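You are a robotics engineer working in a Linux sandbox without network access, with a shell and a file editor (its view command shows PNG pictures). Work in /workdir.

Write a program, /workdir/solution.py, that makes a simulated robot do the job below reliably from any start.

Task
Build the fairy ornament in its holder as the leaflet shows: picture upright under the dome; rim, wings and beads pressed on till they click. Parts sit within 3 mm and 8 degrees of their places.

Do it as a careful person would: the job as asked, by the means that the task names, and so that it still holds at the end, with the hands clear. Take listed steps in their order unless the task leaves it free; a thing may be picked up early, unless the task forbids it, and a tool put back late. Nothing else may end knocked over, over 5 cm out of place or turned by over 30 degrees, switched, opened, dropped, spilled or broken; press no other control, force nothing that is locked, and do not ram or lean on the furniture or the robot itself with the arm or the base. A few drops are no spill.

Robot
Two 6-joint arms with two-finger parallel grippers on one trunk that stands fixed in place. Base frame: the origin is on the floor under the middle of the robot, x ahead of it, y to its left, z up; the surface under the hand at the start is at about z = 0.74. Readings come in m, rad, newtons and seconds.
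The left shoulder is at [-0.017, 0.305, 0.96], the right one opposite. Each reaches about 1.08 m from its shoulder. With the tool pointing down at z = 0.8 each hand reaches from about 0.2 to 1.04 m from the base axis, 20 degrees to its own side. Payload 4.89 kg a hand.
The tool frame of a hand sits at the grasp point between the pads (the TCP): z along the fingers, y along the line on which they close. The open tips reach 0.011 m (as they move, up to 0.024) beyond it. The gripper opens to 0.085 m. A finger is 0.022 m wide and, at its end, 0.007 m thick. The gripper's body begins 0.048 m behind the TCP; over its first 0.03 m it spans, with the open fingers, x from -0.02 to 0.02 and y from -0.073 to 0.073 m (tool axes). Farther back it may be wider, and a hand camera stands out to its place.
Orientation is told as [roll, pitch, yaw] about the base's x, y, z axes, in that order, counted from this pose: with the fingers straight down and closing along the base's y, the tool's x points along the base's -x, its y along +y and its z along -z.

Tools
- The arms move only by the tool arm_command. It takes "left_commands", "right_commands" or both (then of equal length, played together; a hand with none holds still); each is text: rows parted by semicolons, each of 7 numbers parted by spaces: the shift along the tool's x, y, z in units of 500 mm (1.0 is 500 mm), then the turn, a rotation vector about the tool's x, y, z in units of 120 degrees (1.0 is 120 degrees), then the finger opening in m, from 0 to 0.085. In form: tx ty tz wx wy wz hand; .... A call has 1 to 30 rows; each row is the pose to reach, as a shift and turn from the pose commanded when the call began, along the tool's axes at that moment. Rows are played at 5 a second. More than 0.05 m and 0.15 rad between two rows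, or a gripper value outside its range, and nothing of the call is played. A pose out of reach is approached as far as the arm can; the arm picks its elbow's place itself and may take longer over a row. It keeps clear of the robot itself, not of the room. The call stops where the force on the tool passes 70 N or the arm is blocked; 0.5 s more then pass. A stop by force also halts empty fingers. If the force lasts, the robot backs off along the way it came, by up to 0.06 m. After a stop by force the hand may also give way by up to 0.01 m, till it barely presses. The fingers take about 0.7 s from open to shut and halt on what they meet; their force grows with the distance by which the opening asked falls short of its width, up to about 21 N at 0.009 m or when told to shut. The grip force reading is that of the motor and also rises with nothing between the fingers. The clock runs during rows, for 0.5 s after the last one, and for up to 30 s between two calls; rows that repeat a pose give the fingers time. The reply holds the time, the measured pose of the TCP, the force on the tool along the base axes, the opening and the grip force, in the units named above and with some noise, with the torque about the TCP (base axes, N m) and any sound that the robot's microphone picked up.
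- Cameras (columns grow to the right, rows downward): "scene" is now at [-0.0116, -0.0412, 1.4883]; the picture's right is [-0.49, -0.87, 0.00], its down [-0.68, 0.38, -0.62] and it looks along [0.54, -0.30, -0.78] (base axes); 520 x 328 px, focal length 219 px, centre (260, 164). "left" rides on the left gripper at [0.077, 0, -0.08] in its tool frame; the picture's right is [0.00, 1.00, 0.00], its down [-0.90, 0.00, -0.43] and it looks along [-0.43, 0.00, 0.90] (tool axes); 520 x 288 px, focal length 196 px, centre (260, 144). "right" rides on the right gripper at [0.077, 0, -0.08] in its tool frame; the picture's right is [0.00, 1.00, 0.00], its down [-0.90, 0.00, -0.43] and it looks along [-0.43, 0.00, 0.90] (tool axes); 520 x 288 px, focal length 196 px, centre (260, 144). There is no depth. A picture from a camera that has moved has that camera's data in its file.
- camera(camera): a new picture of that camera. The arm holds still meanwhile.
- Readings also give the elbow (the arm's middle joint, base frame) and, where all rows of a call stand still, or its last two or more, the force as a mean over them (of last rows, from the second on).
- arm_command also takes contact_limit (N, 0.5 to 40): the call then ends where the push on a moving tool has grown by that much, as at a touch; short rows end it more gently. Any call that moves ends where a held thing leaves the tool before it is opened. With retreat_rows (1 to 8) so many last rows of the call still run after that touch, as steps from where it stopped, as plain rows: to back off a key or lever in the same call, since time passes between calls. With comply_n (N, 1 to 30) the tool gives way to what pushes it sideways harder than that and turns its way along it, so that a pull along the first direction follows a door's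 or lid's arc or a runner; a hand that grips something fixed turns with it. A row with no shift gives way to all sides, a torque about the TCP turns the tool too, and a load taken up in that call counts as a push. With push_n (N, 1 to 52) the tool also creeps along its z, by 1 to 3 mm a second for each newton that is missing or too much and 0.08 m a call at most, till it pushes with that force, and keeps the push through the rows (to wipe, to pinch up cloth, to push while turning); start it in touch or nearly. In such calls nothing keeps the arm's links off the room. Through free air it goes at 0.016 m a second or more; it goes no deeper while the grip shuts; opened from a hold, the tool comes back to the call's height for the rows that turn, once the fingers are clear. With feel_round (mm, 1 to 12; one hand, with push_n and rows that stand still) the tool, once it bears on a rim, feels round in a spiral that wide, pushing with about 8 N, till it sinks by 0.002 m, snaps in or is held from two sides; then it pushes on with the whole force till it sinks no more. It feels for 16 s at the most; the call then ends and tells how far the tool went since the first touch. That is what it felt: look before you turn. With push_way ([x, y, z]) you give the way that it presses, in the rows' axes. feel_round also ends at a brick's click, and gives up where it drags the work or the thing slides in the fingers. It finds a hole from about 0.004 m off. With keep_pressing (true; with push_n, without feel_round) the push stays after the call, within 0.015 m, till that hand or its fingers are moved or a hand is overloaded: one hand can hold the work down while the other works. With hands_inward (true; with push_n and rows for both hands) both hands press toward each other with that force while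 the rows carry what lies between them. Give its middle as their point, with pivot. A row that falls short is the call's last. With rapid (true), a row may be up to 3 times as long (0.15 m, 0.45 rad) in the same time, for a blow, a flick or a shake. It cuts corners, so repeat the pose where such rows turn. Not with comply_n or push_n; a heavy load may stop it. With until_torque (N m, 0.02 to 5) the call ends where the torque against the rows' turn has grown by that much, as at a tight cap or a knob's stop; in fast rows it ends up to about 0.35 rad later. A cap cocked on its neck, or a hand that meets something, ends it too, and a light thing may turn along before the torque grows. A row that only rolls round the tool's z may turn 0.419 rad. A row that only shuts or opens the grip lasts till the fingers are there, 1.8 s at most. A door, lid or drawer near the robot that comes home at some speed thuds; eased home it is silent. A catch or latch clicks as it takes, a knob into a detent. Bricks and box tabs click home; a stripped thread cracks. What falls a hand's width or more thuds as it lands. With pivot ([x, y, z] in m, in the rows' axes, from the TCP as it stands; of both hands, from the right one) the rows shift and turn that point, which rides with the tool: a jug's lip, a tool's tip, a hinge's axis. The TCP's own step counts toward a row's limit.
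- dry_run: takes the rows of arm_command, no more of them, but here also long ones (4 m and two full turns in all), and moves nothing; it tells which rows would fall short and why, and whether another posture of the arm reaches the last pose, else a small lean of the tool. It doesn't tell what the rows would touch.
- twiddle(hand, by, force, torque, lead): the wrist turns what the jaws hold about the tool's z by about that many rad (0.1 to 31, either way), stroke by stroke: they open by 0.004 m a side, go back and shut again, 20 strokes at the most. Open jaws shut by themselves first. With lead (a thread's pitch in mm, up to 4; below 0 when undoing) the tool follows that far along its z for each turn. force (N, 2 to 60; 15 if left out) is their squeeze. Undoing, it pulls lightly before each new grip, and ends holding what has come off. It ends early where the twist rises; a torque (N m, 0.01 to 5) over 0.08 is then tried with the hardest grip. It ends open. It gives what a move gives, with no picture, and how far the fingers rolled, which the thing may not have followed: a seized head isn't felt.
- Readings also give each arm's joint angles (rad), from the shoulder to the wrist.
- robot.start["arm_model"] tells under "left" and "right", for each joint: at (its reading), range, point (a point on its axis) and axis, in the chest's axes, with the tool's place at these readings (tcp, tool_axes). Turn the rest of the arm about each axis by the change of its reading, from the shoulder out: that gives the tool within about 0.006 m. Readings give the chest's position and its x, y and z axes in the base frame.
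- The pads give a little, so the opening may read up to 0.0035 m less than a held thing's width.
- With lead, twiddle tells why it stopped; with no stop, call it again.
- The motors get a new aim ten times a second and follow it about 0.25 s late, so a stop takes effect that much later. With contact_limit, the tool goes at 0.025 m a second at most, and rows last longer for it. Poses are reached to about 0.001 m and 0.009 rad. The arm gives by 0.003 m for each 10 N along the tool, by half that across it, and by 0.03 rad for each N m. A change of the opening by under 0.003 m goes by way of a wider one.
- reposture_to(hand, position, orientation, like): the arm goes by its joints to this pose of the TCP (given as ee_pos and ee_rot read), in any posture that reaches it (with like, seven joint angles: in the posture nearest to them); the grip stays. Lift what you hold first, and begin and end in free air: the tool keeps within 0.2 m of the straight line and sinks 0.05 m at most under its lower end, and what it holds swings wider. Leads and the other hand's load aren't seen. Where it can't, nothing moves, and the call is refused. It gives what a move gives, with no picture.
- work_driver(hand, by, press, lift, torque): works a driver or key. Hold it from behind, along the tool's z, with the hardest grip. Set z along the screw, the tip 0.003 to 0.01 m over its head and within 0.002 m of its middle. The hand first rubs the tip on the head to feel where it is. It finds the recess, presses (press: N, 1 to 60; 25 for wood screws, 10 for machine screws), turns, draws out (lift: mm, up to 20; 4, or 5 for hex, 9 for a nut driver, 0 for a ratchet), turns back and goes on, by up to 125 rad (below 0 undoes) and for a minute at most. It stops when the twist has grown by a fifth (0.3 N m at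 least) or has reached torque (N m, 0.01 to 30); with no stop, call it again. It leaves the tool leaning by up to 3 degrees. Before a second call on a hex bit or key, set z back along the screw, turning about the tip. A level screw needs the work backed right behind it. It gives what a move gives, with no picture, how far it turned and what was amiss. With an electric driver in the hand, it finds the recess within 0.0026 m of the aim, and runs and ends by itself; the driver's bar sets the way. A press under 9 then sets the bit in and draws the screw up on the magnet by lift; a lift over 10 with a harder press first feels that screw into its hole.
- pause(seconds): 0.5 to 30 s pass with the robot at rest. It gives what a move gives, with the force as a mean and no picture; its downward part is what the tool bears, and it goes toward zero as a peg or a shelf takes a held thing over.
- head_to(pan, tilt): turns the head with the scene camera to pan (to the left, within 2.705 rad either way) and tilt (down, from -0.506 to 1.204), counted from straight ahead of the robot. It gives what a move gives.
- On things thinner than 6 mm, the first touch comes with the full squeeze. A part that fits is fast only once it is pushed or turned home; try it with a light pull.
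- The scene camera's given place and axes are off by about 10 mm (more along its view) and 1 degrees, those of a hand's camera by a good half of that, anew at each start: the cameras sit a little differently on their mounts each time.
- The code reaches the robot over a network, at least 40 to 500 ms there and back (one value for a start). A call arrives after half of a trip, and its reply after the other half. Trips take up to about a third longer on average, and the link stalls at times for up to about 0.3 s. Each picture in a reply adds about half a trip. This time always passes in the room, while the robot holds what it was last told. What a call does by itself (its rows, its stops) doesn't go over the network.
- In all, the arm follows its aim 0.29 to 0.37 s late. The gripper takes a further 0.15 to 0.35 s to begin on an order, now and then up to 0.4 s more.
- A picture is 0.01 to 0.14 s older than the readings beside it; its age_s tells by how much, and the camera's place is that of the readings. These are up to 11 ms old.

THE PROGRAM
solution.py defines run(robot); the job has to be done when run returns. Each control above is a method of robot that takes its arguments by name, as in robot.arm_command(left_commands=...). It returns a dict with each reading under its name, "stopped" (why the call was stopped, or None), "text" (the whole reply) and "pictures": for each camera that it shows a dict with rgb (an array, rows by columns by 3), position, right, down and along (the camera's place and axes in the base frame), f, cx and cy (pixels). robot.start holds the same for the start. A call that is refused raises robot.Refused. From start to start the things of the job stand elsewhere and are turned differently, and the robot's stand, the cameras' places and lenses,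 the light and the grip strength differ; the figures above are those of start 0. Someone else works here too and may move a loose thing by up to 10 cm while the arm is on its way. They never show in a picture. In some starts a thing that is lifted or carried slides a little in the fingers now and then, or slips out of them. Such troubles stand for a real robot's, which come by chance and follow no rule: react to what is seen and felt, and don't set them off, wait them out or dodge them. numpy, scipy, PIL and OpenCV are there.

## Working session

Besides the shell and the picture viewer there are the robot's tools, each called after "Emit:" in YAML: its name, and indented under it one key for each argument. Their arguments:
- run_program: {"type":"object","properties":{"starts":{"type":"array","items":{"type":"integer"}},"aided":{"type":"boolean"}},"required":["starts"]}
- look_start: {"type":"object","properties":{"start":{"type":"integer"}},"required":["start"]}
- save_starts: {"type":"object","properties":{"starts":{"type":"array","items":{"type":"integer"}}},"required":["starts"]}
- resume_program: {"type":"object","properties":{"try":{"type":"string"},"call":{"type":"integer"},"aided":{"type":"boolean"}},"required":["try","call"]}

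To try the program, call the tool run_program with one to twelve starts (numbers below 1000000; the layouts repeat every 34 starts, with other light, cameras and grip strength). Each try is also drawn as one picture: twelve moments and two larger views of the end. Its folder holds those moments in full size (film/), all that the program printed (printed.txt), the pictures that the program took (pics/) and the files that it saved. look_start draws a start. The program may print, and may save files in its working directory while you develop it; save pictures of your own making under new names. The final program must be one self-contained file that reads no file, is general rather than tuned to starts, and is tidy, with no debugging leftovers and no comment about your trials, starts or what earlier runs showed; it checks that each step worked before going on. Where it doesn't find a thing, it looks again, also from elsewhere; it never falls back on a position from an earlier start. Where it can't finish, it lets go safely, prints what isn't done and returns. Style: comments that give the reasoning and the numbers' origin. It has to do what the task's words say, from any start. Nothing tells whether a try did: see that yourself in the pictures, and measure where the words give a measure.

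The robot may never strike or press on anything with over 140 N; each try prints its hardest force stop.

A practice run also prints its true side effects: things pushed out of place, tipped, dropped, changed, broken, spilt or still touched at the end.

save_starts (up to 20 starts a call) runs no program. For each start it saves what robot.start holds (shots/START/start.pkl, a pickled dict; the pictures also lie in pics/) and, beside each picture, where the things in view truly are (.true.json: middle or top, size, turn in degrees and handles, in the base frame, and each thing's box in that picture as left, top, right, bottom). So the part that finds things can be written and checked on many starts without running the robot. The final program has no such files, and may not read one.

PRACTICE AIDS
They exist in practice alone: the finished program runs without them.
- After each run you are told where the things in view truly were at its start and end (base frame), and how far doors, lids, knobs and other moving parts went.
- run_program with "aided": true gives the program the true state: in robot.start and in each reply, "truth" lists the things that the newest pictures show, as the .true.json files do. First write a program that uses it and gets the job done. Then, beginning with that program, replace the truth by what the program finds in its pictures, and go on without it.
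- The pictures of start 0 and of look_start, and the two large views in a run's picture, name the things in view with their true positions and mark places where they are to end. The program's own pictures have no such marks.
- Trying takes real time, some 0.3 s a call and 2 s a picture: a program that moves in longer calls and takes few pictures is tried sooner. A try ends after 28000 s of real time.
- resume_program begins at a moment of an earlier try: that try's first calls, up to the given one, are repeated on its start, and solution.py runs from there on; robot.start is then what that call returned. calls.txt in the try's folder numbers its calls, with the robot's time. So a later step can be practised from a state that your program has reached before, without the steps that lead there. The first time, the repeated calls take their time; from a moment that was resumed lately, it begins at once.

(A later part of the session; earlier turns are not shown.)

```bash
cd /workdir && ls && wc -l src/*.py && cat mk.sh ed.py d.sh && cat src/a_base.py
```

```text
base_lib.py
c0.npy
c1.npy
cal1.py
cal2.py
d.sh
ds.py
ed.py
fitshape.py
geo.py
lay.py
lg.py
lib2.py
mk.sh
mont.py
o0.txt
o1.txt
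pics
runs
sf.py
shots
solution.py
src
st.py
start0
t1.py
t10.py
t11.py
t12.py
t13.py
t14.py
t15.py
t16.py
t17.py
t2.py
t3.py
t4.py
t5.py
t6.py
t7.py
t8.py
t9.py
up.py
v
wing_p.npy
wing_y.npy
  421 src/a_base.py
  130 src/b_holder.py
  309 src/c_parts.py
   37 src/collect.py
  234 src/d_bench.py
  410 src/e_job.py
   51 src/z_dev.py
 1592 total
#!/bin/bash
cd /workdir; if [ "$1" = final ]; then cat src/[a-e]_*.py > solution.py; else cat src/[a-e]_*.py src/z_dev.py > solution.py; fi; python3 -c "import solution" && (python3 -m pyflakes solution.py 2>/dev/null | head)
def sub(f,*pairs):
    s=open(f).read()
    for a,b in zip(pairs[::2],pairs[1::2]):
        assert s.count(a)==1,(f,a,s.count(a)); s=s.replace(a,b)
    open(f,'w').write(s)
def between(f,a,b,new):
    s=open(f).read(); i=s.index(a); j=s.index(b,i); open(f,'w').write(s[:i]+new+s[j:])
A,B,C,D,E,Z=['src/%s.py'%n for n in('a_base','b_holder','c_parts','d_bench','e_job','z_dev')]
#!/bin/bash
# d.sh run from to
awk -v a=$2 -v b=$3 '{if(match($0,/^ *#[0-9]+/)){s=substr($0,RSTART,RLENGTH);gsub(/[ #]/,"",s);n=s+0} if(n>=a&&n<=b)print}' runs/$1/dev.txt | sed 's/ \[[0-9.]*s\]//; s/-0\.0/0/g; s/0\.0\b/0/g; s/|0 0)/)/g; s/^ *//' | grep -v 'q0\.[0-3]' | cut -c1-${4:-170}
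"""Builds the fairy ornament in its holder, with the right arm and its hand camera.

The holder is found first and doubles as a calibration target for the camera.  Then each part
is taken in the leaflet's order: found, fitted with a model of its outline, gripped, checked in
the fingers, lowered by touch onto its place and checked there.

Lengths are in m and angles in rad.  A pose is [x, y, z, yaw, lean x, lean y]: a turn about the
vertical followed by a lean (a level rotation vector).  The hand's own axes are x ahead, y along
the line on which the fingers close and z up the wrist, so that yaw 0 is the rest posture.
"""
import collections
import copy
import itertools

import cv2
import numpy as np
from scipy import ndimage
from scipy.optimize import least_squares
from scipy.spatial.transform import Rotation

MM = 0.001
DEG = np.pi / 180
UP = np.array([0.0, 0.0, 1.0, 0.0, 0.0, 0.0])


class Trouble(Exception):
    """A step did not work out; the message says how."""


# ---------------------------------------------------------------------------------- poses

def pose(x=0.0, y=0.0, z=0.0, yaw=0.0, lean=(0.0, 0.0)):
    return np.array([x, y, z, yaw, *lean], float)


def wrap(angle, period=2 * np.pi):
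    return (angle + period / 2) % period - period / 2


def rotation(vector):
    return cv2.Rodrigues(np.array(vector, float))[0]


def axes(p):
    return rotation([p[4], p[5], 0]) @ rotation([0, 0, p[3]])


def pose_from(place, turn, yaw_near):
    """The pose of a place and a rotation matrix; the yaw counts whole turns as yaw_near does."""
    lean = np.array([-turn[1, 2], turn[0, 2], 0.0])
    size = np.linalg.norm(lean)
    if size > 1e-9:
        lean *= np.arctan2(size, turn[2, 2]) / size
    level = rotation(-lean) @ turn
    return pose(*place, yaw_near + wrap(np.arctan2(level[1, 0], level[0, 0]) - yaw_near), lean[:2])


def to_world(p, points):
    return points @ axes(p).T + p[:3]


def to_local(p, points):
    return (points - p[:3]) @ axes(p)


def chain(a, b):
    """Pose b, given in the axes of pose a."""
    return pose_from(to_world(a, b[:3]), axes(a) @ axes(b), a[3] + b[3])


def inverse(p):
    return pose_from(to_local(p, np.zeros(3)), axes(p).T, -p[3])


def tilt(p):
    return np.hypot(p[4], p[5])


def heading(angle):
    return np.stack([np.cos(angle), np.sin(angle)], -1)


def raised(p, height):
    return p + height * UP


def at_height(flat, z):
    return np.column_stack([flat, np.broadcast_to(z, len(flat))])


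# ------------------------------------------------------------------------ the arm and hand

# The tool frame of the robot's calls is the hand's frame turned upside down about y.
TOOL = np.diag([-1.0, 1.0, -1.0])
# From robot.start["arm_model"]: the right arm's first joint, the wrist's three offsets, the
# stretched length of upper arm and forearm (0.817) less a reserve, and the last joint's range
# (3.05) less a reserve.
SHOULDER = np.array([0.06, -0.42, 0.96])
WRIST_SIDE, WRIST_OUT, WRIST_UP = 0.127, 0.100, 0.242
ARM_LENGTH = 0.80
ROLL_RANGE = 2.9
FULLY_OPEN = 0.085
# The gripper's body as the robot's description gives it, and a generous box for the camera.
PALM = np.array([[-0.02, -0.045, 0.048], [0.02, 0.045, 0.078]])
HOUSING = np.array([[[-0.045, -0.06, 0.078], [0.045, 0.06, 0.2]],
                    [[-0.102, -0.045, 0.062], [-0.045, 0.045, 0.12]]])


def fingertip(opening):
    """How far the tips reach below the grasp point.

    The fingers swing on links 57 mm long, which gives the stated 11 mm when open and 24 mm
    when nearly shut.
    """
    return np.sqrt(0.0571 ** 2 - (opening / 2 - 0.0049) ** 2) - 0.0325


def finger_boxes(opening, spread=0.0):
    """Both fingers as boxes (low corner, high corner) in the hand's axes, with room to spread.

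    Pad, the backing behind it and two stretches of the linkage, as half width, span outward
    from the pad's face and span upward from the tip (mm; from the hand camera's pictures).
    """
    boxes = []
    for half, out, up in ((11, (0, 7), (0, 38)), (8, (7, 14), (8, 40)),
                          (14, (0, 32), (39, 60)), (19, (0, 48), (54, 80))):
        for side in (1, -1):
            y = sorted(side * (opening / 2 + np.array(out) * MM + (0, spread)))
            z = [u * MM - fingertip(opening) for u in up]
            boxes.append([[-half * MM, y[0], z[0]], [half * MM, y[1], z[1]]])
    return np.array(boxes)


def hand_boxes(opening, spread=0.0):
    return np.vstack([finger_boxes(opening, spread), [PALM], HOUSING])


def corners_of(box):
    return np.array(list(itertools.product(*np.transpose(box))))


def arm_strain(p):
    """The shares of its length and of its last joint's range that the arm needs for a pose."""
    turn = axes(p)
    wrist = p[:3] + WRIST_UP * turn[:, 2] - SHOULDER
    swing = np.arctan2(wrist[1], wrist[0]) - np.arcsin(min(1, WRIST_SIDE / np.hypot(*wrist[:2])))
    side = np.array([-np.sin(swing), np.cos(swing), 0])
    out = np.cross(side, turn[:, 2])
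    out /= np.linalg.norm(out)
    stretch = np.linalg.norm(wrist - WRIST_OUT * out - WRIST_SIDE * side)
    roll = np.arctan2(out @ turn[:, 1], out @ turn[:, 0])
    roll = swing - p[3] + wrap(roll - swing + p[3])
    return stretch / ARM_LENGTH, abs(roll) / ROLL_RANGE


def in_reach(p):
    return max(arm_strain(p)) <= 1


def unwound(p):
    """The same pose, with the count of whole turns that suits the last joint best."""
    turns = [pose(*p[:3], wrap(p[3]) + k * 2 * np.pi, p[4:]) for k in (-1, 0, 1)]
    return min(turns, key=lambda q: arm_strain(q)[1])


def rows_through(poses, step):
    """Poses along straight lines, close enough for the rows of a call (0.05 m and 0.15 rad)."""
    path = []
    for start, goal in zip(poses, poses[1:]):
        way = goal - start
        rows = max(np.linalg.norm(way[:3]) / step, (abs(way[3]) + tilt(way)) / 0.14)
        path += list(np.linspace(start, goal, int(np.ceil(rows)) + 1)[1:])
    return path


class Hand:
    """One arm.  It keeps the commanded pose (aim), since every call counts from that."""

    def __init__(self, robot, side):
        self.robot, self.side = robot, side
        self.reply = robot.start
        self.aim = pose()
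        self.aim = self.pose
        self.opening = min(self.width, FULLY_OPEN)
        self.clicked = False

    @property
    def pose(self):
        turn = Rotation.from_euler('xyz', self.reply[self.side + '_ee_rot']).as_matrix()
        return pose_from(self.reply[self.side + '_ee_pos'], turn, self.aim[3])

    @property
    def width(self):
        return self.reply[self.side + '_gripper_width']

    def move(self, *goals, opening=None, step=0.04, hold=0, **options):
        """Goes through the goals on straight lines; tells whether it got to the last one."""
        if opening is not None:
            self.opening = opening
        path = rows_through([self.aim, *goals], step) or [self.aim]
        path += [path[-1]] * hold
        # 22 rows turn by less than half a turn, so their rotation vectors are unambiguous.
        return all(self.play(path[k:k + 22], options) for k in range(0, len(path), 22))

    def play(self, path, options):
        tool = axes(self.aim) @ TOOL
        rows = []
        for p in path:
            shift = (p[:3] - self.aim[:3]) @ tool / 0.5
            turn = Rotation.from_matrix(tool.T @ axes(p) @ TOOL).as_rotvec() / (120 * DEG)
            rows.append(' '.join('%.6f' % v for v in (*shift, *turn, self.opening)))
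        self.reply = self.robot.arm_command(**{self.side + '_commands': '; '.join(rows)}, **options)
        self.clicked |= 'snap' in self.reply['text']
        arrived = not self.reply['stopped'] and 'out of reach' not in self.reply['text']
        if arrived:
            self.aim = path[-1]
        else:
            self.aim = min(path, key=lambda p: np.linalg.norm(p[:3] - self.pose[:3])
                           + 0.1 * abs(wrap(p[3] - self.pose[3])))
        if not arrived or 'push_n' in options:
            self.aim = self.pose
        return arrived

    def grip(self, opening):
        self.move(self.aim, opening=opening, hold=2)

    def settle(self, goal, within=0.4 * MM):
        """Takes out the 1 to 2 mm that joint friction leaves after a move."""
        for _ in range(4):
            miss = goal - self.pose
            if np.linalg.norm(miss[:2]) < within and abs(miss[2]) < 2 * within:
                break
            miss[3:] = 0
            self.move(self.aim + miss, hold=1)


# ------------------------------------------------------------------------------ the camera

# The hand camera as the robot's description gives it, in the hand's axes: its place, and its
# right, down and viewing directions as columns.
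CAMERA_AT = np.array([-0.077, 0.0, 0.08])
CAMERA_AXES = rotation([0, -25.5 * DEG, 0]) @ np.array([[0.0, 1, 0], [1, 0, 0], [0, 0, -1]])


class Camera:
    """What is learnt about the hand camera during a run."""

    def __init__(self):
        self.mount = np.zeros(6)    # shift and turn from the stated mount
        self.bias = np.zeros(3)     # the pictures' places less the arm's readings
        self.white = None           # the bare table's colour


class View:
    """One picture of the hand camera, in units of the bare table's colour."""

    def __init__(self, picture, opening, camera):
        self.camera, self.opening = camera, opening
        rgb = picture['rgb'].astype(np.float32)
        if camera.white is None:
            camera.white = np.median(rgb[:len(rgb) // 2].reshape(-1, 3), axis=0)
        self.image = rgb / camera.white
        self.turn = np.array([picture[k] for k in ('right', 'down', 'along')]).T @ CAMERA_AXES.T
        self.place = np.array(picture['position']) - self.turn @ CAMERA_AT
        self.focal = picture['f']
        self.centre = np.array([picture['cx'], picture['cy']]) - 0.5
        self.clear = self.beside_fingers()

    @property
    def hand(self):
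        return pose_from(self.place - self.camera.bias, self.turn, 0)

    @property
    def eye(self):
        return self.place - self.camera.bias + self.turn @ (CAMERA_AT + self.camera.mount[:3])

    @property
    def axes(self):
        return self.turn @ CAMERA_AXES @ rotation(self.camera.mount[3:])

    def moved(self, hand):
        """The same camera and fingers with the hand at another pose, to plan a picture with."""
        other = copy.copy(self)
        other.place, other.turn = hand[:3] + self.camera.bias, axes(hand)
        return other

    def project(self, points):
        seen = (points - self.eye) @ self.axes
        return seen[..., :2] / np.maximum(seen[..., 2:], 0.005) * self.focal + self.centre

    def cover(self, solids, margin=0):
        """The pixels that convex solids (given by their corners) cover."""
        mask = np.zeros(self.image.shape[:2], np.uint8)
        for corners in solids:
            outline = cv2.convexHull(np.round(self.project(corners) * 8).astype(np.int32))
            cv2.fillConvexPoly(mask, outline, 1, shift=3)
        return cv2.dilate(mask, np.ones((2 * margin + 1,) * 2, np.uint8)) > 0

    def beside_fingers(self):
        hand = self.hand
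        return ~self.cover([to_world(hand, corners_of(box))
                            for box in [*finger_boxes(self.opening), PALM]], margin=2)

    def read(self, layer, pixels, outside=0.0):
        """A picture-sized layer's values at an array (rows by columns) of pixels."""
        return cv2.remap(layer.astype(np.float32, copy=False), pixels.astype(np.float32), None,
                         cv2.INTER_LINEAR, borderValue=(outside,) * 3)

    def from_above(self, layer, chart, z):
        """A layer redrawn on a chart for things at height z, and where it can be trusted."""
        pixels = self.project(chart.points(z))
        return self.read(layer, pixels), self.read(self.clear, pixels) > 0.99


class Chart:
    """A level grid: rows run along x and columns along y."""

    def __init__(self, middle, half, cell):
        self.cell = cell
        count = np.round(np.broadcast_to(half, 2) / cell).astype(int)
        self.corner = np.asarray(middle[:2]) - count * cell
        self.shape = tuple(2 * count + 1)

    def place(self, index):
        return self.corner + np.asarray(index) * self.cell

    def points(self, z):
        flat = self.place(np.moveaxis(np.indices(self.shape), 0, -1))
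        return np.dstack([flat, np.full(self.shape, z)])

    def fill(self, outlines, yaw=0.0):
        """The cells that level polygons cover, when turned by yaw."""
        mask = np.zeros(self.shape, np.uint8)
        for outline in outlines:
            turned = to_world(pose(yaw=yaw), at_height(outline[:, :2], 0))[:, :2]
            corners = (turned - self.corner)[:, ::-1] / self.cell
            cv2.fillPoly(mask, [np.round(corners * 16).astype(np.int32)], 1, shift=4)
        return mask.astype(np.float32)

    def around(self, cells, near, far):
        """The cells between two distances from the given ones."""
        distance = cv2.distanceTransform((cells == 0).astype(np.uint8), cv2.DIST_L2, 5) * self.cell
        return ((distance > near) & (distance <= far)).astype(np.float32)


def ramp(value, low, high):
    return np.clip((value - low) / (high - low), 0, 1)


def hue_and_strength(colour):
    """Hue in degrees (0 is red-pink, 90 yellow) and chroma as a share of the brightness."""
    r, g, b = np.moveaxis(colour, -1, 0)
    across, along = r - g, ((r + g) / 2 - b) * 1.155
    return np.arctan2(along, across) / DEG, 3 * np.hypot(across, along) / (r + g + b + 0.05)


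def tint(hue, spread, weakest):
    """A test for a colour: 1 within the spread of its hue, fading to 0 at twice that."""
    def likeness(colour):
        h, strength = hue_and_strength(colour)
        return (ramp(abs(wrap(h - hue, 360)), 2 * spread, spread)
                * ramp(strength, 0.6 * weakest, weakest)).astype(np.float32)
    return likeness


def strongest(response, steps):
    """Where along each row a response peaks (between samples), and how high."""
    k = np.clip(response.argmax(1), 1, len(steps) - 2)
    a, b, c = (response[np.arange(len(k)), k + j] for j in (-1, 0, 1))
    between = np.clip((a - c) / np.minimum(2 * (a - 2 * b + c), -1e-9), -1, 1)
    return steps[k] + between * (steps[1] - steps[0]), b


def across_edge(view, pixels, normals, reach):
    """Colour profiles across an outline, their steps in pixels, and which are in plain view."""
    steps = np.arange(-reach - 2, reach + 2.01, 0.25)
    line = pixels[:, None] + normals[:, None] * steps[:, None]
    middle = line[:, abs(steps) <= 1.5]
    return view.read(view.image, line, 1.0), steps, view.read(view.clear, middle).min(1) > 0.99


def slope(profiles):
    """Change per pixel along the profiles, smoothed over 0.6 pixels against the grain."""
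    return 4 * ndimage.gaussian_filter1d(profiles, 2.4, axis=1, order=1, mode='nearest')


def merged(views, test, chart, z, ignoring=()):
    """A test on the pictures, drawn on a chart for things at height z.

    Each picture counts by the square of the pixels that it has per cell, so the near and steep
    ones prevail.  Cells that no picture shows get 0, and so do pixels on the ignored solids.
    """
    total = weight = 0
    for view in views:
        layer, seen = view.from_above(test(view.image) * ~view.cover(ignoring, 4), chart, z)
        rays = chart.points(z) - view.eye
        share = seen * (rays[..., 2] / np.linalg.norm(rays, axis=-1) ** 3) ** 2
        total, weight = total + share * layer, weight + share
    return (total / (weight + 1e-6)).astype(np.float32)


def matches(layers, chart, stencils, yaws, count=1, allowed=True):
    """Slides turned stencils over layers and lists the best (score, place, yaw), 20 mm apart.

    stencils(yaw) gives for each layer the cells where it should be 1 and those where it should
    be 0.  The score is the difference of the two means, so a perfect match has 1.
    """
    best, best_yaw = np.full(chart.shape, -1.0), np.zeros(chart.shape)
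    for yaw in yaws:
        score = np.mean([cv2.filter2D(layer, -1, full / full.sum() - empty / empty.sum(),
                                      borderType=cv2.BORDER_REPLICATE)
                         for layer, (full, empty) in zip(layers, stencils(yaw))], axis=0)
        best_yaw[score > best] = yaw
        best = np.maximum(best, score)
    best, found = np.where(allowed, best, -1.0), []
    for _ in range(count):
        index = np.unravel_index(best.argmax(), best.shape)
        found.append((best[index], chart.place(index), best_yaw[index]))
        cv2.circle(best, (int(index[1]), int(index[0])), int(0.02 / chart.cell), -1, -1)
    return found
```

```bash
cd /workdir && cat src/b_holder.py src/c_parts.py
```

```text
# ------------------------------------------------------------------------------ the holder

# Measured in close pictures.  The holder's frame has its origin on top of the wooden block,
# under the middle of the ornament's back, with x toward the hanging ring.
BLOCK_HALF = np.array([84.5, 56.3]) * MM
BLOCK_HEIGHT = 18 * MM
BLOCK_ROUNDING = 0.8 * MM
PLATE = 3 * MM
PLATE_OVAL = np.array([33.5, 27.9]) * MM
ARM_HALF = 8.1 * MM
# Each arm of the back, as the middle of its round end and the way it points.
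ARMS = [(np.array([x, side * y]) * MM, side * way * DEG)
        for x, y, way in ((18.2, 42.5, 72.7), (-21.2, 40.5, 111.1)) for side in (1, -1)]
TAIL, RING = -69.0 * MM, 66.5 * MM
BEAD_PEGS = np.array([47.4, -47.4, -69.4]) * MM
STATED_TABLE = 0.74
WOOD = tint(63, 12, 0.35)


def ellipse(half, count=48):
    return heading(np.linspace(0, 2 * np.pi, count, endpoint=False)) * half


def rectangle(half):
    return np.array([[1, 1], [-1, 1], [-1, -1], [1, -1]]) * half


def hull(*point_sets):
    return cv2.convexHull(np.vstack(point_sets).astype(np.float32))[:, 0].astype(float)


def prism(outline, low, high):
    return np.vstack([at_height(outline, low), at_height(outline, high)])


def plate_outlines():
    bars = [(end, end - 0.03 * heading(way)) for end, way in ARMS]
    bars += [((TAIL, 0), (0.0515, 0)), ((RING, 0), (RING, 0))]
    return [ellipse(PLATE_OVAL)] + [hull(ellipse(ARM_HALF) + a, ellipse(ARM_HALF) + b)
                                    for a, b in bars]


def holder_solids():
    """The block, its two bolted tabs, the back, the walls of its bezel and its pegs."""
    solids = [prism(rectangle(BLOCK_HALF), -BLOCK_HEIGHT, 0),
              prism(rectangle((10 * MM, 76 * MM)), -BLOCK_HEIGHT, -10 * MM)]
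    solids += [prism(outline, 0, PLATE) for outline in plate_outlines()]
    bezel = ellipse(PLATE_OVAL - 3 * MM, 96)
    solids += [prism(bezel[side * bezel[:, 0] > 16 * MM], 0, PLATE + 10 * MM) for side in (1, -1)]
    pegs = [end for end, _ in ARMS] + [(x, 0) for x in BEAD_PEGS]
    return solids + [prism(ellipse(3 * MM, 8) + peg, 0, PLATE + 7 * MM) for peg in pegs]


def holder_edges():
    """Points on the edges between wood and not wood: places, outward normals, is it the plate."""
    pieces = []
    for end, way in ARMS + [(np.array([TAIL, 0]), np.pi), (np.array([RING, 0]), 0)]:
        normals = heading(way + np.linspace(-80, 80, 13) * DEG)
        pieces.append((end + ARM_HALF * normals, normals, True))
    flanks = [(end, way, 0, 0.011) for end, way in ARMS]
    flanks += [(np.zeros(2), way, 0.037, 0.049) for way in (0, np.pi)]
    for (end, way, near, far), side in itertools.product(flanks, (1, -1)):
        normal = heading(way + side * np.pi / 2)
        spine = end - np.linspace(near, far, 7)[:, None] * heading(way)
        pieces.append((spine + ARM_HALF * normal, np.tile(normal, (7, 1)), True))
    corners = rectangle(BLOCK_HALF)
    for k in range(4):
        share = np.linspace(0.05, 0.95, 30)[:, None]
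        pieces.append((corners[k - 1] * (1 - share) + corners[k] * share,
                       np.tile(heading(k * np.pi / 2), (30, 1)), False))
    return (np.vstack([p[0] for p in pieces]), np.vstack([p[1] for p in pieces]),
            np.concatenate([np.full(len(p[0]), p[2]) for p in pieces]))


def match_holder(view, middle, half, cell, yaws):
    """The best place for a wooden block with the star-shaped back on it: score and pose."""
    z = STATED_TABLE + BLOCK_HEIGHT
    chart, stamp = Chart(middle, half, cell), Chart((0, 0), 0.115, cell)

    def stencils(yaw):
        block, plate = stamp.fill([rectangle(BLOCK_HALF)], yaw), stamp.fill(plate_outlines(), yaw)
        return [(block - plate, plate + stamp.around(block, 0, 0.008) / 2)]

    score, place, yaw = matches([merged([view], WOOD, chart, z)], chart, stencils, yaws)[0]
    return score, pose(*place, z, yaw)


def calibrate(views, holder):
    """Fits the camera's mount and the holder's pose to the holder's edges in several views.

    Returns the holder's pose and the median miss in pixels.
    """
    camera = views[0].camera
    flat, outward, of_plate = holder_edges()
    points = at_height(flat, np.where(of_plate, PLATE, -BLOCK_ROUNDING))

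    def unpack(values):
        camera.mount = values[:6]
        return pose(*values[6:])

    values = np.concatenate([camera.mount, holder[:4]])
    for reach in (9, 6, 4, 2.5, 1.5):
        holder, sightings = unpack(values), []
        for view in views:
            # Only edges that face away are used: the others lie in shadow or mirror the wood.
            away = ((to_local(holder, view.eye)[:2] - flat) * outward).sum(1) < -3 * MM
            pixels = view.project(to_world(holder, points))
            along = at_height(outward @ [[0, 1], [-1, 0]], 0) * 0.1 * MM
            normals = (view.project(to_world(holder, points + along)) - pixels) @ [[0, 1], [-1, 0]]
            normals /= np.linalg.norm(normals, axis=1, keepdims=True)
            profiles, steps, seen = across_edge(view, pixels, normals, reach)
            # Red less blue is 0 on the table and on steel, whatever the light, and high on wood.
            rise = slope(profiles[..., 0] - profiles[..., 2]) * np.where(of_plate, 1, -1)[:, None]
            offset, strength = strongest(rise * (abs(steps) <= reach), steps)
            keep = seen & away & (strength > 0.06)
            sightings.append((view, points[keep], (pixels + normals * offset[:, None])[keep],
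                              normals[keep]))

        def misses(values):
            holder = unpack(values)
            return np.concatenate([((view.project(to_world(holder, used)) - found) * normals).sum(1)
                                   for view, used, found, normals in sightings])

        if sum(len(s[1]) for s in sightings) < 60 * len(views):
            raise Trouble("the holder's edges don't show")
        fit = least_squares(misses, values, loss='cauchy', f_scale=reach / 6, x_scale=MM, max_nfev=20)
        values = fit.x
    return unpack(values), np.median(abs(fit.fun))


# ------------------------------------------------------------------------------- the parts

# Hues, their spread and the least chroma, relative to the bare table.
PINK, PURPLE, GREEN = tint(3, 14, 0.35), tint(-76, 18, 0.28), tint(165, 22, 0.28)
YELLOW, BRASS = tint(80, 6, 0.8), tint(70, 9, 0.75)
LILAC, CREAM, MOSS = tint(-45, 16, 0.25), tint(78, 6, 0.25), tint(105, 20, 0.4)


def greenness(colour):
    """Green less red as a share of the brightness: +0.06 on the glass, -0.04 on paper."""
    return 3 * (colour[..., 1] - colour[..., 0]) / (colour.sum(-1) + 0.05)


def greyness(colour):
    return ramp(hue_and_strength(colour)[1], 0.4, 0.2)


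def shifted(values, pixels):
    """Profiles as they read so many pixels farther out."""
    count = values.shape[1]
    return values[:, np.clip(np.arange(count) + int(4 * pixels), 0, count - 1)]


class Part:
    """A part: its shape as convex solids, how it looks, how it is held and where it goes.

    Its frame has the origin in the middle of its underside (of a wing, under the hub) and the
    axes that the holder's frame has once the part is in place.
    """
    period = 2 * np.pi      # the turn after which it looks the same
    levels = (2 * MM,)      # heights over the table at which its stencil is tried
    face = 2 * MM           # the height of what the stencil shows, over the underside
    lowest = -1.0           # the outline is not traced below this, where it lies in shadow
    least_score = 0.45
    click = True
    tips = 4 * MM           # how far over its underside the fingertips stay
    grip_step = 90 * DEG    # the closing directions that are tried lie this far apart
    tilts = 0.2             # how far it may be found leaning on something
    entry = 7 * MM          # the height over its seat at which it meets its peg or the bezel

    def __init__(self, name, colour, solids, place):
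        self.name, self.colour, self.solids, self.place = name, colour, solids, place
        self.traced = solids
        self.height = max(s[:, 2].max() for s in solids)
        self.radius = max(np.linalg.norm(s[:, :2], axis=1).max() for s in solids)

    def solids_at(self, p):
        return [to_world(p, solid) for solid in self.solids]

    def hidden_by(self, angle):
        """How much a grip at this angle hides it from the hand's camera, from 0 to 1."""
        return 0

    def tests(self):
        return [self.colour]

    def stencils(self, stamp, yaw):
        body = stamp.fill([hull(s[:, :2]) for s in self.solids], yaw)
        return [(body, stamp.around(body, MM, 6 * MM))]

    def search(self, views, chart, table, count, allowed):
        """Rough poses, the likeliest first, from stencils laid over the charted pictures."""
        stamp = Chart((0, 0), self.radius + 8 * MM, chart.cell)
        yaws = np.arange(0, self.period - 1e-6, 10 * DEG)
        found = []
        for z in table + np.array(self.levels):
            layers = [merged(views, test, chart, z) for test in self.tests()]
            best = matches(layers, chart, lambda yaw: self.stencils(stamp, yaw), yaws, count, allowed)
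            found += [(score, pose(*place, z - self.face, yaw)) for score, place, yaw in best]
        return [p for score, p in sorted(found, key=lambda f: -f[0]) if score > self.least_score]

    def evidence(self, profiles):
        """How much each step of the profiles looks like the outline; 1 is barely enough.

        Shadows change the brightness only, so it counts for less than the colour.
        """
        change = slope(profiles)
        change -= 0.6 * change.mean(-1, keepdims=True)
        alike = self.colour(profiles)
        leaves = shifted(alike, -1.5) - np.maximum(shifted(alike, 1.5), shifted(alike, 2.5))
        return np.linalg.norm(change, axis=-1) * ramp(leaves, 0, 0.5) / 0.04

    def outline(self, view, p):
        """Points of the outline in a view: in the part's frame, as pixels, outward normals."""
        rings = []
        for solid in self.traced:
            pixels = view.project(to_world(p, solid)).astype(np.float32)
            order = cv2.convexHull(pixels, returnPoints=False)[:, 0]
            rings.append((solid[np.append(order, order[0])], pixels[np.append(order, order[0])]))
        pieces = []
        for index, (points, pixels) in enumerate(rings):
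            sides = np.diff(pixels, axis=0)
            run = np.append(0, np.cumsum(np.linalg.norm(sides, axis=1)))
            marks = np.arange(0, run[-1], max(1.5, run[-1] / 150))
            k = np.searchsorted(run, marks, 'right') - 1
            share = ((marks - run[k]) / np.diff(run)[k])[:, None]
            at = pixels[k] + sides[k] * share
            # A stretch that two solids share is left to the first of them.
            free = [all(cv2.pointPolygonTest(other, tuple(map(float, u)), True) < np.sign(j - index) / 3
                        for j, (_, other) in enumerate(rings) if j != index) for u in at]
            local = points[k] * (1 - share) + points[k + 1] * share
            normals = sides[k] @ [[0, -1], [1, 0]] / np.diff(run)[k, None]
            pieces.append(np.hstack([local, normals])[free & (local[:, 2] > self.lowest)])
        points, normals = np.hsplit(np.vstack(pieces), [3])
        return points, view.project(to_world(p, points)), normals

    def sightings(self, view, p, reach):
        """Where the outline really shows: points, pixels, normals; and how many are in view."""
        points, pixels, normals = self.outline(view, p)
        profiles, steps, seen = across_edge(view, pixels, normals, reach)
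        # The nearer of two equal edges is taken, and no edge counts as more than 3 times enough.
        evidence = self.evidence(profiles)
        response = 3 * np.tanh(evidence / 3) + 0.3 * np.sqrt(evidence)
        offset, height = strongest(response * (abs(steps) <= reach) * (1 - 0.02 * abs(steps)), steps)
        keep = seen & (height > 1)
        return points[keep], (pixels + normals * offset[:, None])[keep], normals[keep], seen.sum()

    def fit(self, views, start, give, frame=None, reaches=(6, 4, 2.5, 1.5)):
        """The pose whose outline lies on the edges in the views, and the share of it that does.

        give is how far each of the pose's six numbers is expected to be off.  With a frame, the
        pose is counted in that frame.
        """
        def placed(p):
            return p if frame is None else chain(frame, p)

        def misses(p):
            world = placed(p)
            return np.concatenate([((view.project(to_world(world, points)) - found) * normals).sum(1)
                                   for view, (points, found, normals, _) in zip(views, seen)])

        def cost(change):
            # Neighbouring points err together, so each is trusted to a pixel only; far misses
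            # are flattened out as belonging to something else.
            miss, knee = misses(start + change * give), reach / 4
            return np.append(np.sign(miss) * knee * np.sqrt(np.log1p((miss / knee) ** 2)), change)

        change = np.zeros(6)
        for reach in reaches:
            seen = [self.sightings(view, placed(start + change * give), reach) for view in views]
            change = least_squares(cost, change, max_nfev=8).x
        in_view = sum(s[3] for s in seen)
        fitted = start + change * give
        # A short stretch of outline proves little, unless the part is known to be in the fingers.
        return fitted, (abs(misses(fitted)) < 0.8).sum() / max(in_view, 20 if frame is None else 10)


class Oval(Part):
    """The clay oval.  Its picture is upright with the lilac ground toward the tail."""
    half = np.array([27, 21]) * MM
    face = 6 * MM
    levels = (24 * MM, 6 * MM)      # on its drying rest, or on the table
    click = False
    tips = 1.3 * MM
    entry = 10 * MM

    def __init__(self):
        super().__init__('oval', lambda c: np.maximum.reduce([LILAC(c), CREAM(c), MOSS(c)]),
                         [prism(ellipse(self.half), 0, self.face)], pose(z=PLATE))
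        self.traced = [at_height(ellipse(self.half - 0.2 * MM), self.face)]

    def tests(self):
        return [LILAC, YELLOW]

    def stencils(self, stamp, yaw):
        rim = ellipse(self.half)
        ends = [stamp.fill([hull(rim[side * rim[:, 0] > 16 * MM])], yaw) for side in (-1, 1)]
        return [(end, stamp.around(end, 3 * MM, 9 * MM)) for end in ends]


class Dome(Part):
    """The glass dome: a faint green tint, and a thin bright line round the top of its skirt."""
    half = Oval.half
    period = np.pi
    face = 6 * MM
    levels = (6 * MM, 13 * MM, 21 * MM)     # on the table, leaning on or lying on another part
    least_score = 0.25
    click = False
    tips = 1 * MM
    entry = Oval.entry - Oval.face

    def __init__(self):
        super().__init__('dome', self.glass, [np.vstack([
            prism(ellipse(self.half), 0, self.face), at_height(ellipse(self.half / 2), 12 * MM)])],
            pose(z=PLATE + Oval.face))
        self.traced = [at_height(ellipse(self.half - 0.3 * MM), self.face)]

    @staticmethod
    def glass(image):
        smooth = cv2.GaussianBlur(image, (0, 0), 1)
        return ramp(greenness(smooth), 0.02, 0.04) * greyness(smooth)

    @staticmethod
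    def thin_lines(image):
        green = np.log(cv2.GaussianBlur(image[..., 1], (0, 0), 0.5) + 0.1)
        lines = ramp(cv2.morphologyEx(green, cv2.MORPH_TOPHAT, np.ones((4, 4))), 0.03, 0.09)
        return cv2.dilate(lines, np.ones((2, 2)))

    def tests(self):
        return [self.glass, self.thin_lines]

    def stencils(self, stamp, yaw):
        inner = stamp.fill([ellipse(self.half - 2 * MM)], yaw)
        outside = stamp.around(inner, 4 * MM, 8 * MM)
        return [(inner, outside), (stamp.around(inner, 0, 2.5 * MM), outside)]

    def evidence(self, profiles):
        green = np.log(ndimage.gaussian_filter1d(profiles[..., 1], 1.5, axis=1) + 0.1)
        line = np.minimum(green - shifted(green, -1.5), green - shifted(green, 1.5))
        bend = 2 * green - shifted(green, -1.5) - shifted(green, 1.5)
        return np.maximum(bend, 0) * ramp(line, -0.02, 0.02) / 0.06


class Rim(Part):
    half = np.array([33.5, 27.5]) * MM
    period = np.pi
    face = 11 * MM
    levels = (face,)
    lowest = 3 * MM
    entry = Oval.entry

    def __init__(self):
        super().__init__('rim', BRASS, [prism(ellipse(self.half), 0, 15 * MM)], pose(z=PLATE))
        # The edges are rounded, so the outline shows a little inside them.
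        self.traced = [prism(ellipse(self.half - 0.7 * MM), 0, 14.5 * MM)]

    def stencils(self, stamp, yaw):
        body = stamp.fill([ellipse(self.half - MM)], yaw)
        hole = stamp.fill([ellipse(self.half - 7 * MM)], yaw)
        middle = stamp.fill([ellipse(self.half - 14 * MM)], yaw)
        return [(body - hole, middle + stamp.around(body, 3 * MM, 8 * MM))]

    def outline(self, view, p):
        """The outer outline, and the near half of the lip, where one looks past it."""
        lip = at_height(ellipse(self.half - 8.2 * MM, 90), 14.5 * MM)
        pixels = view.project(to_world(p, lip))
        sides = np.roll(pixels, -1, 0) - np.roll(pixels, 1, 0)
        normals = sides @ [[0, -1], [1, 0]] / np.linalg.norm(sides, axis=1, keepdims=True)
        near = ((to_local(p, view.eye) - lip)[:, :2] * lip[:, :2]).sum(1) > 0
        return [np.vstack([outer, inner[near]])
                for outer, inner in zip(super().outline(view, p), (lip, pixels, normals))]


class Wing(Part):
    """A flat blade with a round hub, whose square hole goes on a square peg."""
    half = np.array([7.9, 7.9]) * MM
    tips = 4.7 * MM     # above the blade
    grip_step = 15 * DEG
    # A blade is the hull of these circles (x, y, radius in mm; for the wings on the left).
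    UPPER = ((0, 0, 7.9), (27.8, 29.9, 1.9), (37.8, 53.2, 3), (15, 36, 16))
    LOWER = ((0, 0, 7.9), (-12.4, 24.6, 12.1), (-30.5, 35.7, 2.8))

    def __init__(self, name, colour, circles, peg):
        side = np.sign(peg[1])
        blade = hull(*[(ellipse(r, 32) + (x, side * y)) * MM for x, y, r in circles])
        hub = np.vstack([prism(ellipse(self.half, 32), 0, 11 * MM),
                         at_height(ellipse(self.half - MM, 32), 12 * MM)])
        super().__init__(name, colour, [prism(blade, 0, 3.2 * MM), hub], pose(*peg, PLATE))
        self.way = np.arctan2(*blade.mean(0)[::-1])

    def hidden_by(self, angle):
        return (1 + np.cos(self.way - angle)) / 2


class Bead(Part):
    """A pearl bead: a short cylinder with a round top, and a round hole underneath."""
    half = np.array([7.7, 7.7]) * MM
    period = grip_step = 15 * DEG
    face = 8 * MM
    levels = (face,)
    lowest = 4 * MM
    least_score = 0.3
    tips = 3.5 * MM
    tilts = 0.001           # its round outline hardly shows a lean

    def __init__(self, name, x):
        rise = np.linspace(0, 80, 6) * DEG
        cap = [at_height(ellipse(self.half * np.cos(a), 24), 7.5 * MM * (1 + np.sin(a))) for a in rise]
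        super().__init__(name, self.pearl, [np.vstack([at_height(ellipse(self.half, 24), 0), *cap])],
                         pose(x, 0, PLATE))

    @staticmethod
    def pearl(image):
        """Grey and brighter than what lies around it."""
        light = np.log(image.mean(-1) + 0.1)
        around = cv2.medianBlur(np.uint8(np.clip(100 * light + 150, 0, 255)), 61) / 100 - 1.5
        return ramp(light - around, 0, 0.3) * greyness(image)

    def evidence(self, profiles):
        """In the open it is lighter than its ground; in the fingers' shadow, much darker."""
        light = profiles.mean(-1)
        darkens = -slope(np.log(light + 0.1))
        colours = slope(abs(profiles[..., 0] - profiles[..., 2]))
        lit = np.maximum(darkens, colours) * shifted(greyness(profiles), -1.5)
        shaded = -darkens * ramp(np.maximum(shifted(light, -1.5), shifted(light, -4)), 0.5, 0.35)
        return np.maximum(np.maximum(lit, shaded), 0) / 0.04


def leaflet_steps():
    """The parts in the leaflet's order, each with its place in the holder's frame."""
    upper_left, upper_right, lower_left, lower_right = (end for end, _ in ARMS)
    return [Oval(), Dome(), Rim(),
            Wing('pink wing', PINK, Wing.UPPER, upper_left),
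            Wing('purple wing', PURPLE, Wing.UPPER, upper_right),
            Wing('yellow wing', YELLOW, Wing.LOWER, lower_left),
            Wing('green wing', GREEN, Wing.LOWER, lower_right),
            *map(Bead, ('top bead', 'upper tail bead', 'lower tail bead'), BEAD_PEGS)]
```

```bash
cd /workdir && cat src/d_bench.py
```

```text
# ------------------------------------------------------------------- obstacles and planning

# The leaflet stands behind the holder and leans back by about 20 degrees; it is taken as steeper.
LEAFLET_WIDTH, LEAFLET_HEIGHT, LEAFLET_LEAN = 0.42, 0.28, 17 * DEG
# Pictures don't tell how high other things are.  The parts and the drying rest are up to 18 mm
# high; things of the neighbouring kit are up to about 55 mm, which counts as a lesser risk.
LOW_THING, TALL_THING = 18 * MM, 55 * MM
# How far each finger stands off a part before the grip, and after letting go.
GRIP_SPREAD, RELEASE_SPREAD = 4.5 * MM, 3 * MM
# The hand may lean about its closing line (degrees); the shift along the pads (mm) keeps the
# tips' lower corner by the part's side, so that a low part still gets enough of the pads.
LEANS = [(0, 0)] + [(side * lean, -side * shift) for side in (1, -1)
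                    for lean, shift in ((0, 5), (8, 4), (16, 7), (24, 8), (32, 8))]
# From a grip up to the height at which the hand travels.
LIFT = 0.055

Grip = collections.namedtuple('Grip', 'hand width angle lean shift')
Plan = collections.namedtuple('Plan', 'pick width held goal final')


def paper(image):
    """About 1 on paper, which is a third brighter and a little redder than the table."""
    return (np.clip(np.log(image.mean(-1) + 0.01) / 0.3, -1, 2)
            + np.clip(greenness(image) / -0.04, -1, 1.5)) / 2


def cluttered(image):
    """Anything with a colour or with sharp edges; the table has neither and shadows are soft."""
    smooth = cv2.GaussianBlur(image, (0, 0), 1)
    edges = np.hypot(*np.gradient(np.log(smooth.mean(-1) + 0.1)))
    return np.maximum(ramp(hue_and_strength(smooth)[1], 0.2, 0.35), ramp(edges, 0.05, 0.09))


def bare(image):
    return ((1 - np.maximum(cluttered(image), Dome.glass(image)))
            * (abs(np.log(image.mean(-1) + 0.01)) < 0.6))


def clearance(p, boxes, tops):
    """The gap between the hand's boxes and things that reach up to the given points.

    The hand comes from above, so each box counts as going on upward.  Heights are known better
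    than outlines, so a gap below a box counts threefold.
    """
    near = to_local(p, tops[abs(tops[:, :2] - p[:2]).max(1) < 0.22]).astype(np.float32).T
    low, high = boxes.astype(np.float32).transpose(1, 2, 0)[..., None]
    beside = np.maximum(low[:2] - near[:2, None], near[:2, None] - high[:2]).max(0)
    return np.maximum(beside, 3 * (low[2] - near[2])).min(initial=1.0)


def shortage(gap, wanted):
    return np.clip(1 - gap / wanted, 0, 2)


def grips_on(part):
    """The ways to hold a part, with the hand's pose in the part's frame."""
    grips = []
    for angle, (lean, shift) in itertools.product(np.arange(0, 6.28, part.grip_step), LEANS):
        width = 2 * np.linalg.norm(part.half * heading(angle + np.pi / 2))
        turn = rotation([0, 0, angle]) @ rotation([0, lean * DEG, 0])
        # The tips are 22 mm wide, so their lower corner dips by 11 mm times the lean's sine.
        tips = np.append(shift * MM * heading(angle), part.tips + 11 * MM * abs(np.sin(lean * DEG)))
        hand = pose_from(tips + fingertip(width) * turn[:, 2], turn, angle)
        grips.append(Grip(hand, width, angle, lean, shift))
    return grips


class Bench:
    """What stands on the table, and how the hand gets at a part without touching the rest."""

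    def __init__(self, holder):
        self.holder = holder
        self.table = holder[2] - BLOCK_HEIGHT
        self.chart = Chart(holder[:2] + (-0.02, 0), (0.34, 0.5), 2 * MM)
        self.foot = None        # the pose of the leaflet's lower edge
        self.leaflet = self.low_things = self.tall_things = np.zeros((0, 3))
        self.blocked = []       # picks that were stopped on the way down
        self.solids = []
        self.add([to_world(holder, solid) for solid in holder_solids()])

    def seat(self, part):
        return chain(self.holder, part.place)

    def tops(self, chart, heights):
        """A height map as points: all along its steps, and sparsely between them."""
        keep = heights > ndimage.minimum_filter(heights, 3)
        keep[::4, ::4] = True
        keep &= heights > 0
        return at_height(chart.place(np.argwhere(keep)), self.table + heights[keep])

    def add(self, solids):
        """Adds solids to the ornament in its holder."""
        self.solids += solids
        chart = Chart(self.holder, 0.13, MM)
        self.ornament = self.tops(chart, np.max([
            chart.fill([hull(s[:, :2])]) * (s[:, 2].max() - self.table) for s in self.solids], 0))

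    def note_leaflet(self, views):
        """Finds the foot of the leaflet, a long straight step from table to paper."""
        chart = Chart(self.holder[:2] + (0.24, 0), (0.16, 0.5), 2 * MM)
        stamp = Chart((0, 0), (0.06, 0.24), chart.cell)

        def stencils(yaw):
            margin = stamp.fill([rectangle((0.006, LEAFLET_WIDTH / 2)) + (0.006, 0)], yaw)
            sheet = stamp.fill([rectangle((0.02, LEAFLET_WIDTH / 2)) + (0.02, 0)], yaw)
            return [(margin, stamp.around(sheet, 0, 0.012) * stamp.around(margin, 0, 0.012))]

        score, place, yaw = matches([merged(views, paper, chart, self.table)], chart, stencils,
                                    np.arange(-8, 8.1, 1) * DEG)[0]
        if score > 0.25:
            # For safety it is taken as 6 mm nearer and 15 mm wider on each side.
            self.foot = pose(*place, self.table, yaw)
            along = np.arange(-LEAFLET_WIDTH / 2 - 0.015, LEAFLET_WIDTH / 2 + 0.016, 0.005)
            self.leaflet = to_world(self.foot, np.array([
                (h * np.tan(LEAFLET_LEAN) - 6 * MM, y, h)
                for y in along for h in np.arange(0.01, LEAFLET_HEIGHT, 0.015)]))

    def note_clutter(self, views, part, lying):
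        """Finds the loose things round a part."""
        chart = Chart(lying, 0.13, 2 * MM)
        taken = merged(views, cluttered, chart, self.table + 4 * MM,
                       self.solids + part.solids_at(lying)) > 0.5
        taken = ndimage.binary_opening(ndimage.binary_closing(taken), np.ones((2, 2)))
        self.tall_things = self.tops(chart, taken * TALL_THING)
        # What shows round a raised part is what it lies on, and that stays below the fingertips.
        self.low_things = self.tops(chart, taken * LOW_THING * (lying[2] < self.table + 3 * MM))

    def search(self, part, views, chart, count):
        """Rough poses of a part, leaving out the leaflet's drawings and what only looks like it."""
        allowed = np.ones(chart.shape, bool)
        if self.foot is not None:
            behind, along, _ = np.moveaxis(to_local(self.foot, chart.points(0)), -1, 0)
            allowed &= (behind < -4 * MM) | (abs(along) > LEAFLET_WIDTH / 2 + behind)
        if isinstance(part, Bead):
            # Pegs, bolts and the beads that are on already are all round and bright.
            allowed &= merged(views, lambda image: np.ones(image.shape[:2]), chart,
                              self.table + part.face, self.solids) > 0.7
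        return part.search(views, chart, self.table, count, allowed)

    def overhangs(self, part, other, lying):
        """Whether a part, once in its place, would be over another or over the room to grip it."""
        cover = hull(*[s[:, :2] for s in part.solids_at(self.seat(part))]).astype(np.float32)
        needed = np.vstack([s[:, :2] for s in other.solids_at(lying)]
                           + [lying[:2] + ellipse(other.half.max() + 10 * MM, 16)])
        return any(cv2.pointPolygonTest(cover, tuple(point), True) > -6 * MM for point in needed)

    def free_spot(self, views, avoiding):
        """The place with the most bare table round it, where the arm is at ease."""
        places = self.chart.points(0)[..., :2]
        free = merged(views, bare, self.chart, self.table) > 0.6
        for place in avoiding:
            free &= np.linalg.norm(places - place[:2], axis=-1) > 0.02
        room = cv2.distanceTransform(np.uint8(free), cv2.DIST_L2, 5) * self.chart.cell
        from_holder = np.linalg.norm(places - self.holder[:2], axis=-1)
        from_shoulder = np.linalg.norm(places - SHOULDER[:2], axis=-1)
        handy = ((abs(from_shoulder - 0.66) < 0.14) & (abs(from_holder - 0.24) < 0.07)
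                 & (places[..., 0] < self.holder[0] + 0.08))
        score = np.where(handy, np.minimum(room, 0.1) - 0.05 * from_holder, -1)
        return self.chart.place(np.unravel_index(score.argmax(), score.shape))

    def gaps(self, p, boxes):
        """The hand's gaps to the ornament and to the leaflet; none where it can't get at all."""
        turn = axes(p)[2]
        lowest = p[2] + np.minimum(boxes[:, 0] * turn, boxes[:, 1] * turn).sum(1).min()
        if lowest < self.table or not in_reach(p):
            return -1.0, -1.0
        return clearance(p, boxes, self.ornament), clearance(p, boxes, self.leaflet)

    def risk(self, p, boxes, among_clutter):
        """A rating of a hand pose: 0 is at ease, each near miss adds, a collision is infinite."""
        ornament, leaflet = self.gaps(p, boxes)
        if min(ornament, leaflet) < 0.5 * MM or not in_reach(raised(p, LIFT)):
            return np.inf
        risk = 3 * shortage(ornament, 6 * MM) + 4 * shortage(leaflet, 15 * MM) + arm_strain(p)[1] ** 6
        if among_clutter:
            risk += 4 * shortage(clearance(p, boxes, self.low_things), 4 * MM)
            risk += shortage(clearance(p, boxes, self.tall_things), 6 * MM)
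            risk += 5 * sum(np.linalg.norm(p[:3] - q[:3]) < 0.01
                            and abs(wrap(p[3] - q[3], np.pi)) < 25 * DEG for q in self.blocked)
        return risk

    def rated(self, grips, p, spread, among_clutter=False):
        """Those grips that can be had on a part at pose p, as (risk, hand pose, grip)."""
        options = []
        for grip in grips:
            hand = unwound(chain(p, grip.hand))
            risk = self.risk(hand, hand_boxes(grip.width, spread), among_clutter)
            if risk < np.inf:
                options.append((risk + abs(grip.lean) / 12 + abs(grip.shift) / 8, hand, grip))
        return options

    def plan(self, part, lying, spot, may_seat):
        """The safest way to take a part to its seat, or else to a free spot for a new grip.

        spot is a function, since a free spot is seldom needed.
        """
        def alike(a, b):
            return a.shift == b.shift and abs(wrap(a.angle - b.angle, part.period)) < DEG

        def direct(picks):
            return [(r + s + 1.5 * part.hidden_by(other.angle) + (abs(pick[3]) + abs(pick[3] - put[3])) / 12,
                     Plan(pick, grip.width, inverse(other.hand), self.seat(part), True))
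                    for r, pick, grip in picks for s, put, other in seats if alike(grip, other)]

        def best(options):
            return min(options, key=lambda option: option[0], default=(np.inf, None, None))

        grips = grips_on(part)
        # Parts are pressed on with the hand upright, and oval ones held across their waist.
        square = [g for g in grips if g.lean == 0 and g.width < 2 * part.half.min() + MM]
        seats = self.rated(square, self.seat(part), RELEASE_SPREAD)
        if not seats:
            raise Trouble("the hand has no room at the %s's place" % part.name)
        straight = best(direct(self.rated(square, lying, GRIP_SPREAD, True)) if may_seat else [])
        # Laying it aside is worth the second grip only where that spares a likely touch.
        worth = straight[0] - best(seats)[0] - 4
        if worth < 0:
            return straight[1]
        risk, pick, grip = best(self.rated(grips, lying, GRIP_SPREAD, True))
        if pick is None:
            raise Trouble('the hand has no room at the %s' % part.name)
        if worth < risk:
            return straight[1]
        plans, place = [], spot()
        for turn in np.arange(0, 6.28, 30 * DEG):
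            aside = pose(*place, self.table, lying[3] + turn)
            onward = best(direct(self.rated([g for g in square if g.shift == 0], aside, GRIP_SPREAD)))
            plans += [(r + onward[0] + abs(pick[3] - put[3]) / 6,
                       Plan(pick, grip.width, inverse(grip.hand), aside, False))
                      for r, put, _ in self.rated([grip], aside, GRIP_SPREAD)]
        if not plans:
            raise Trouble('there is no place to lay the %s down for a new grip' % part.name)
        return best(plans)[1]
```

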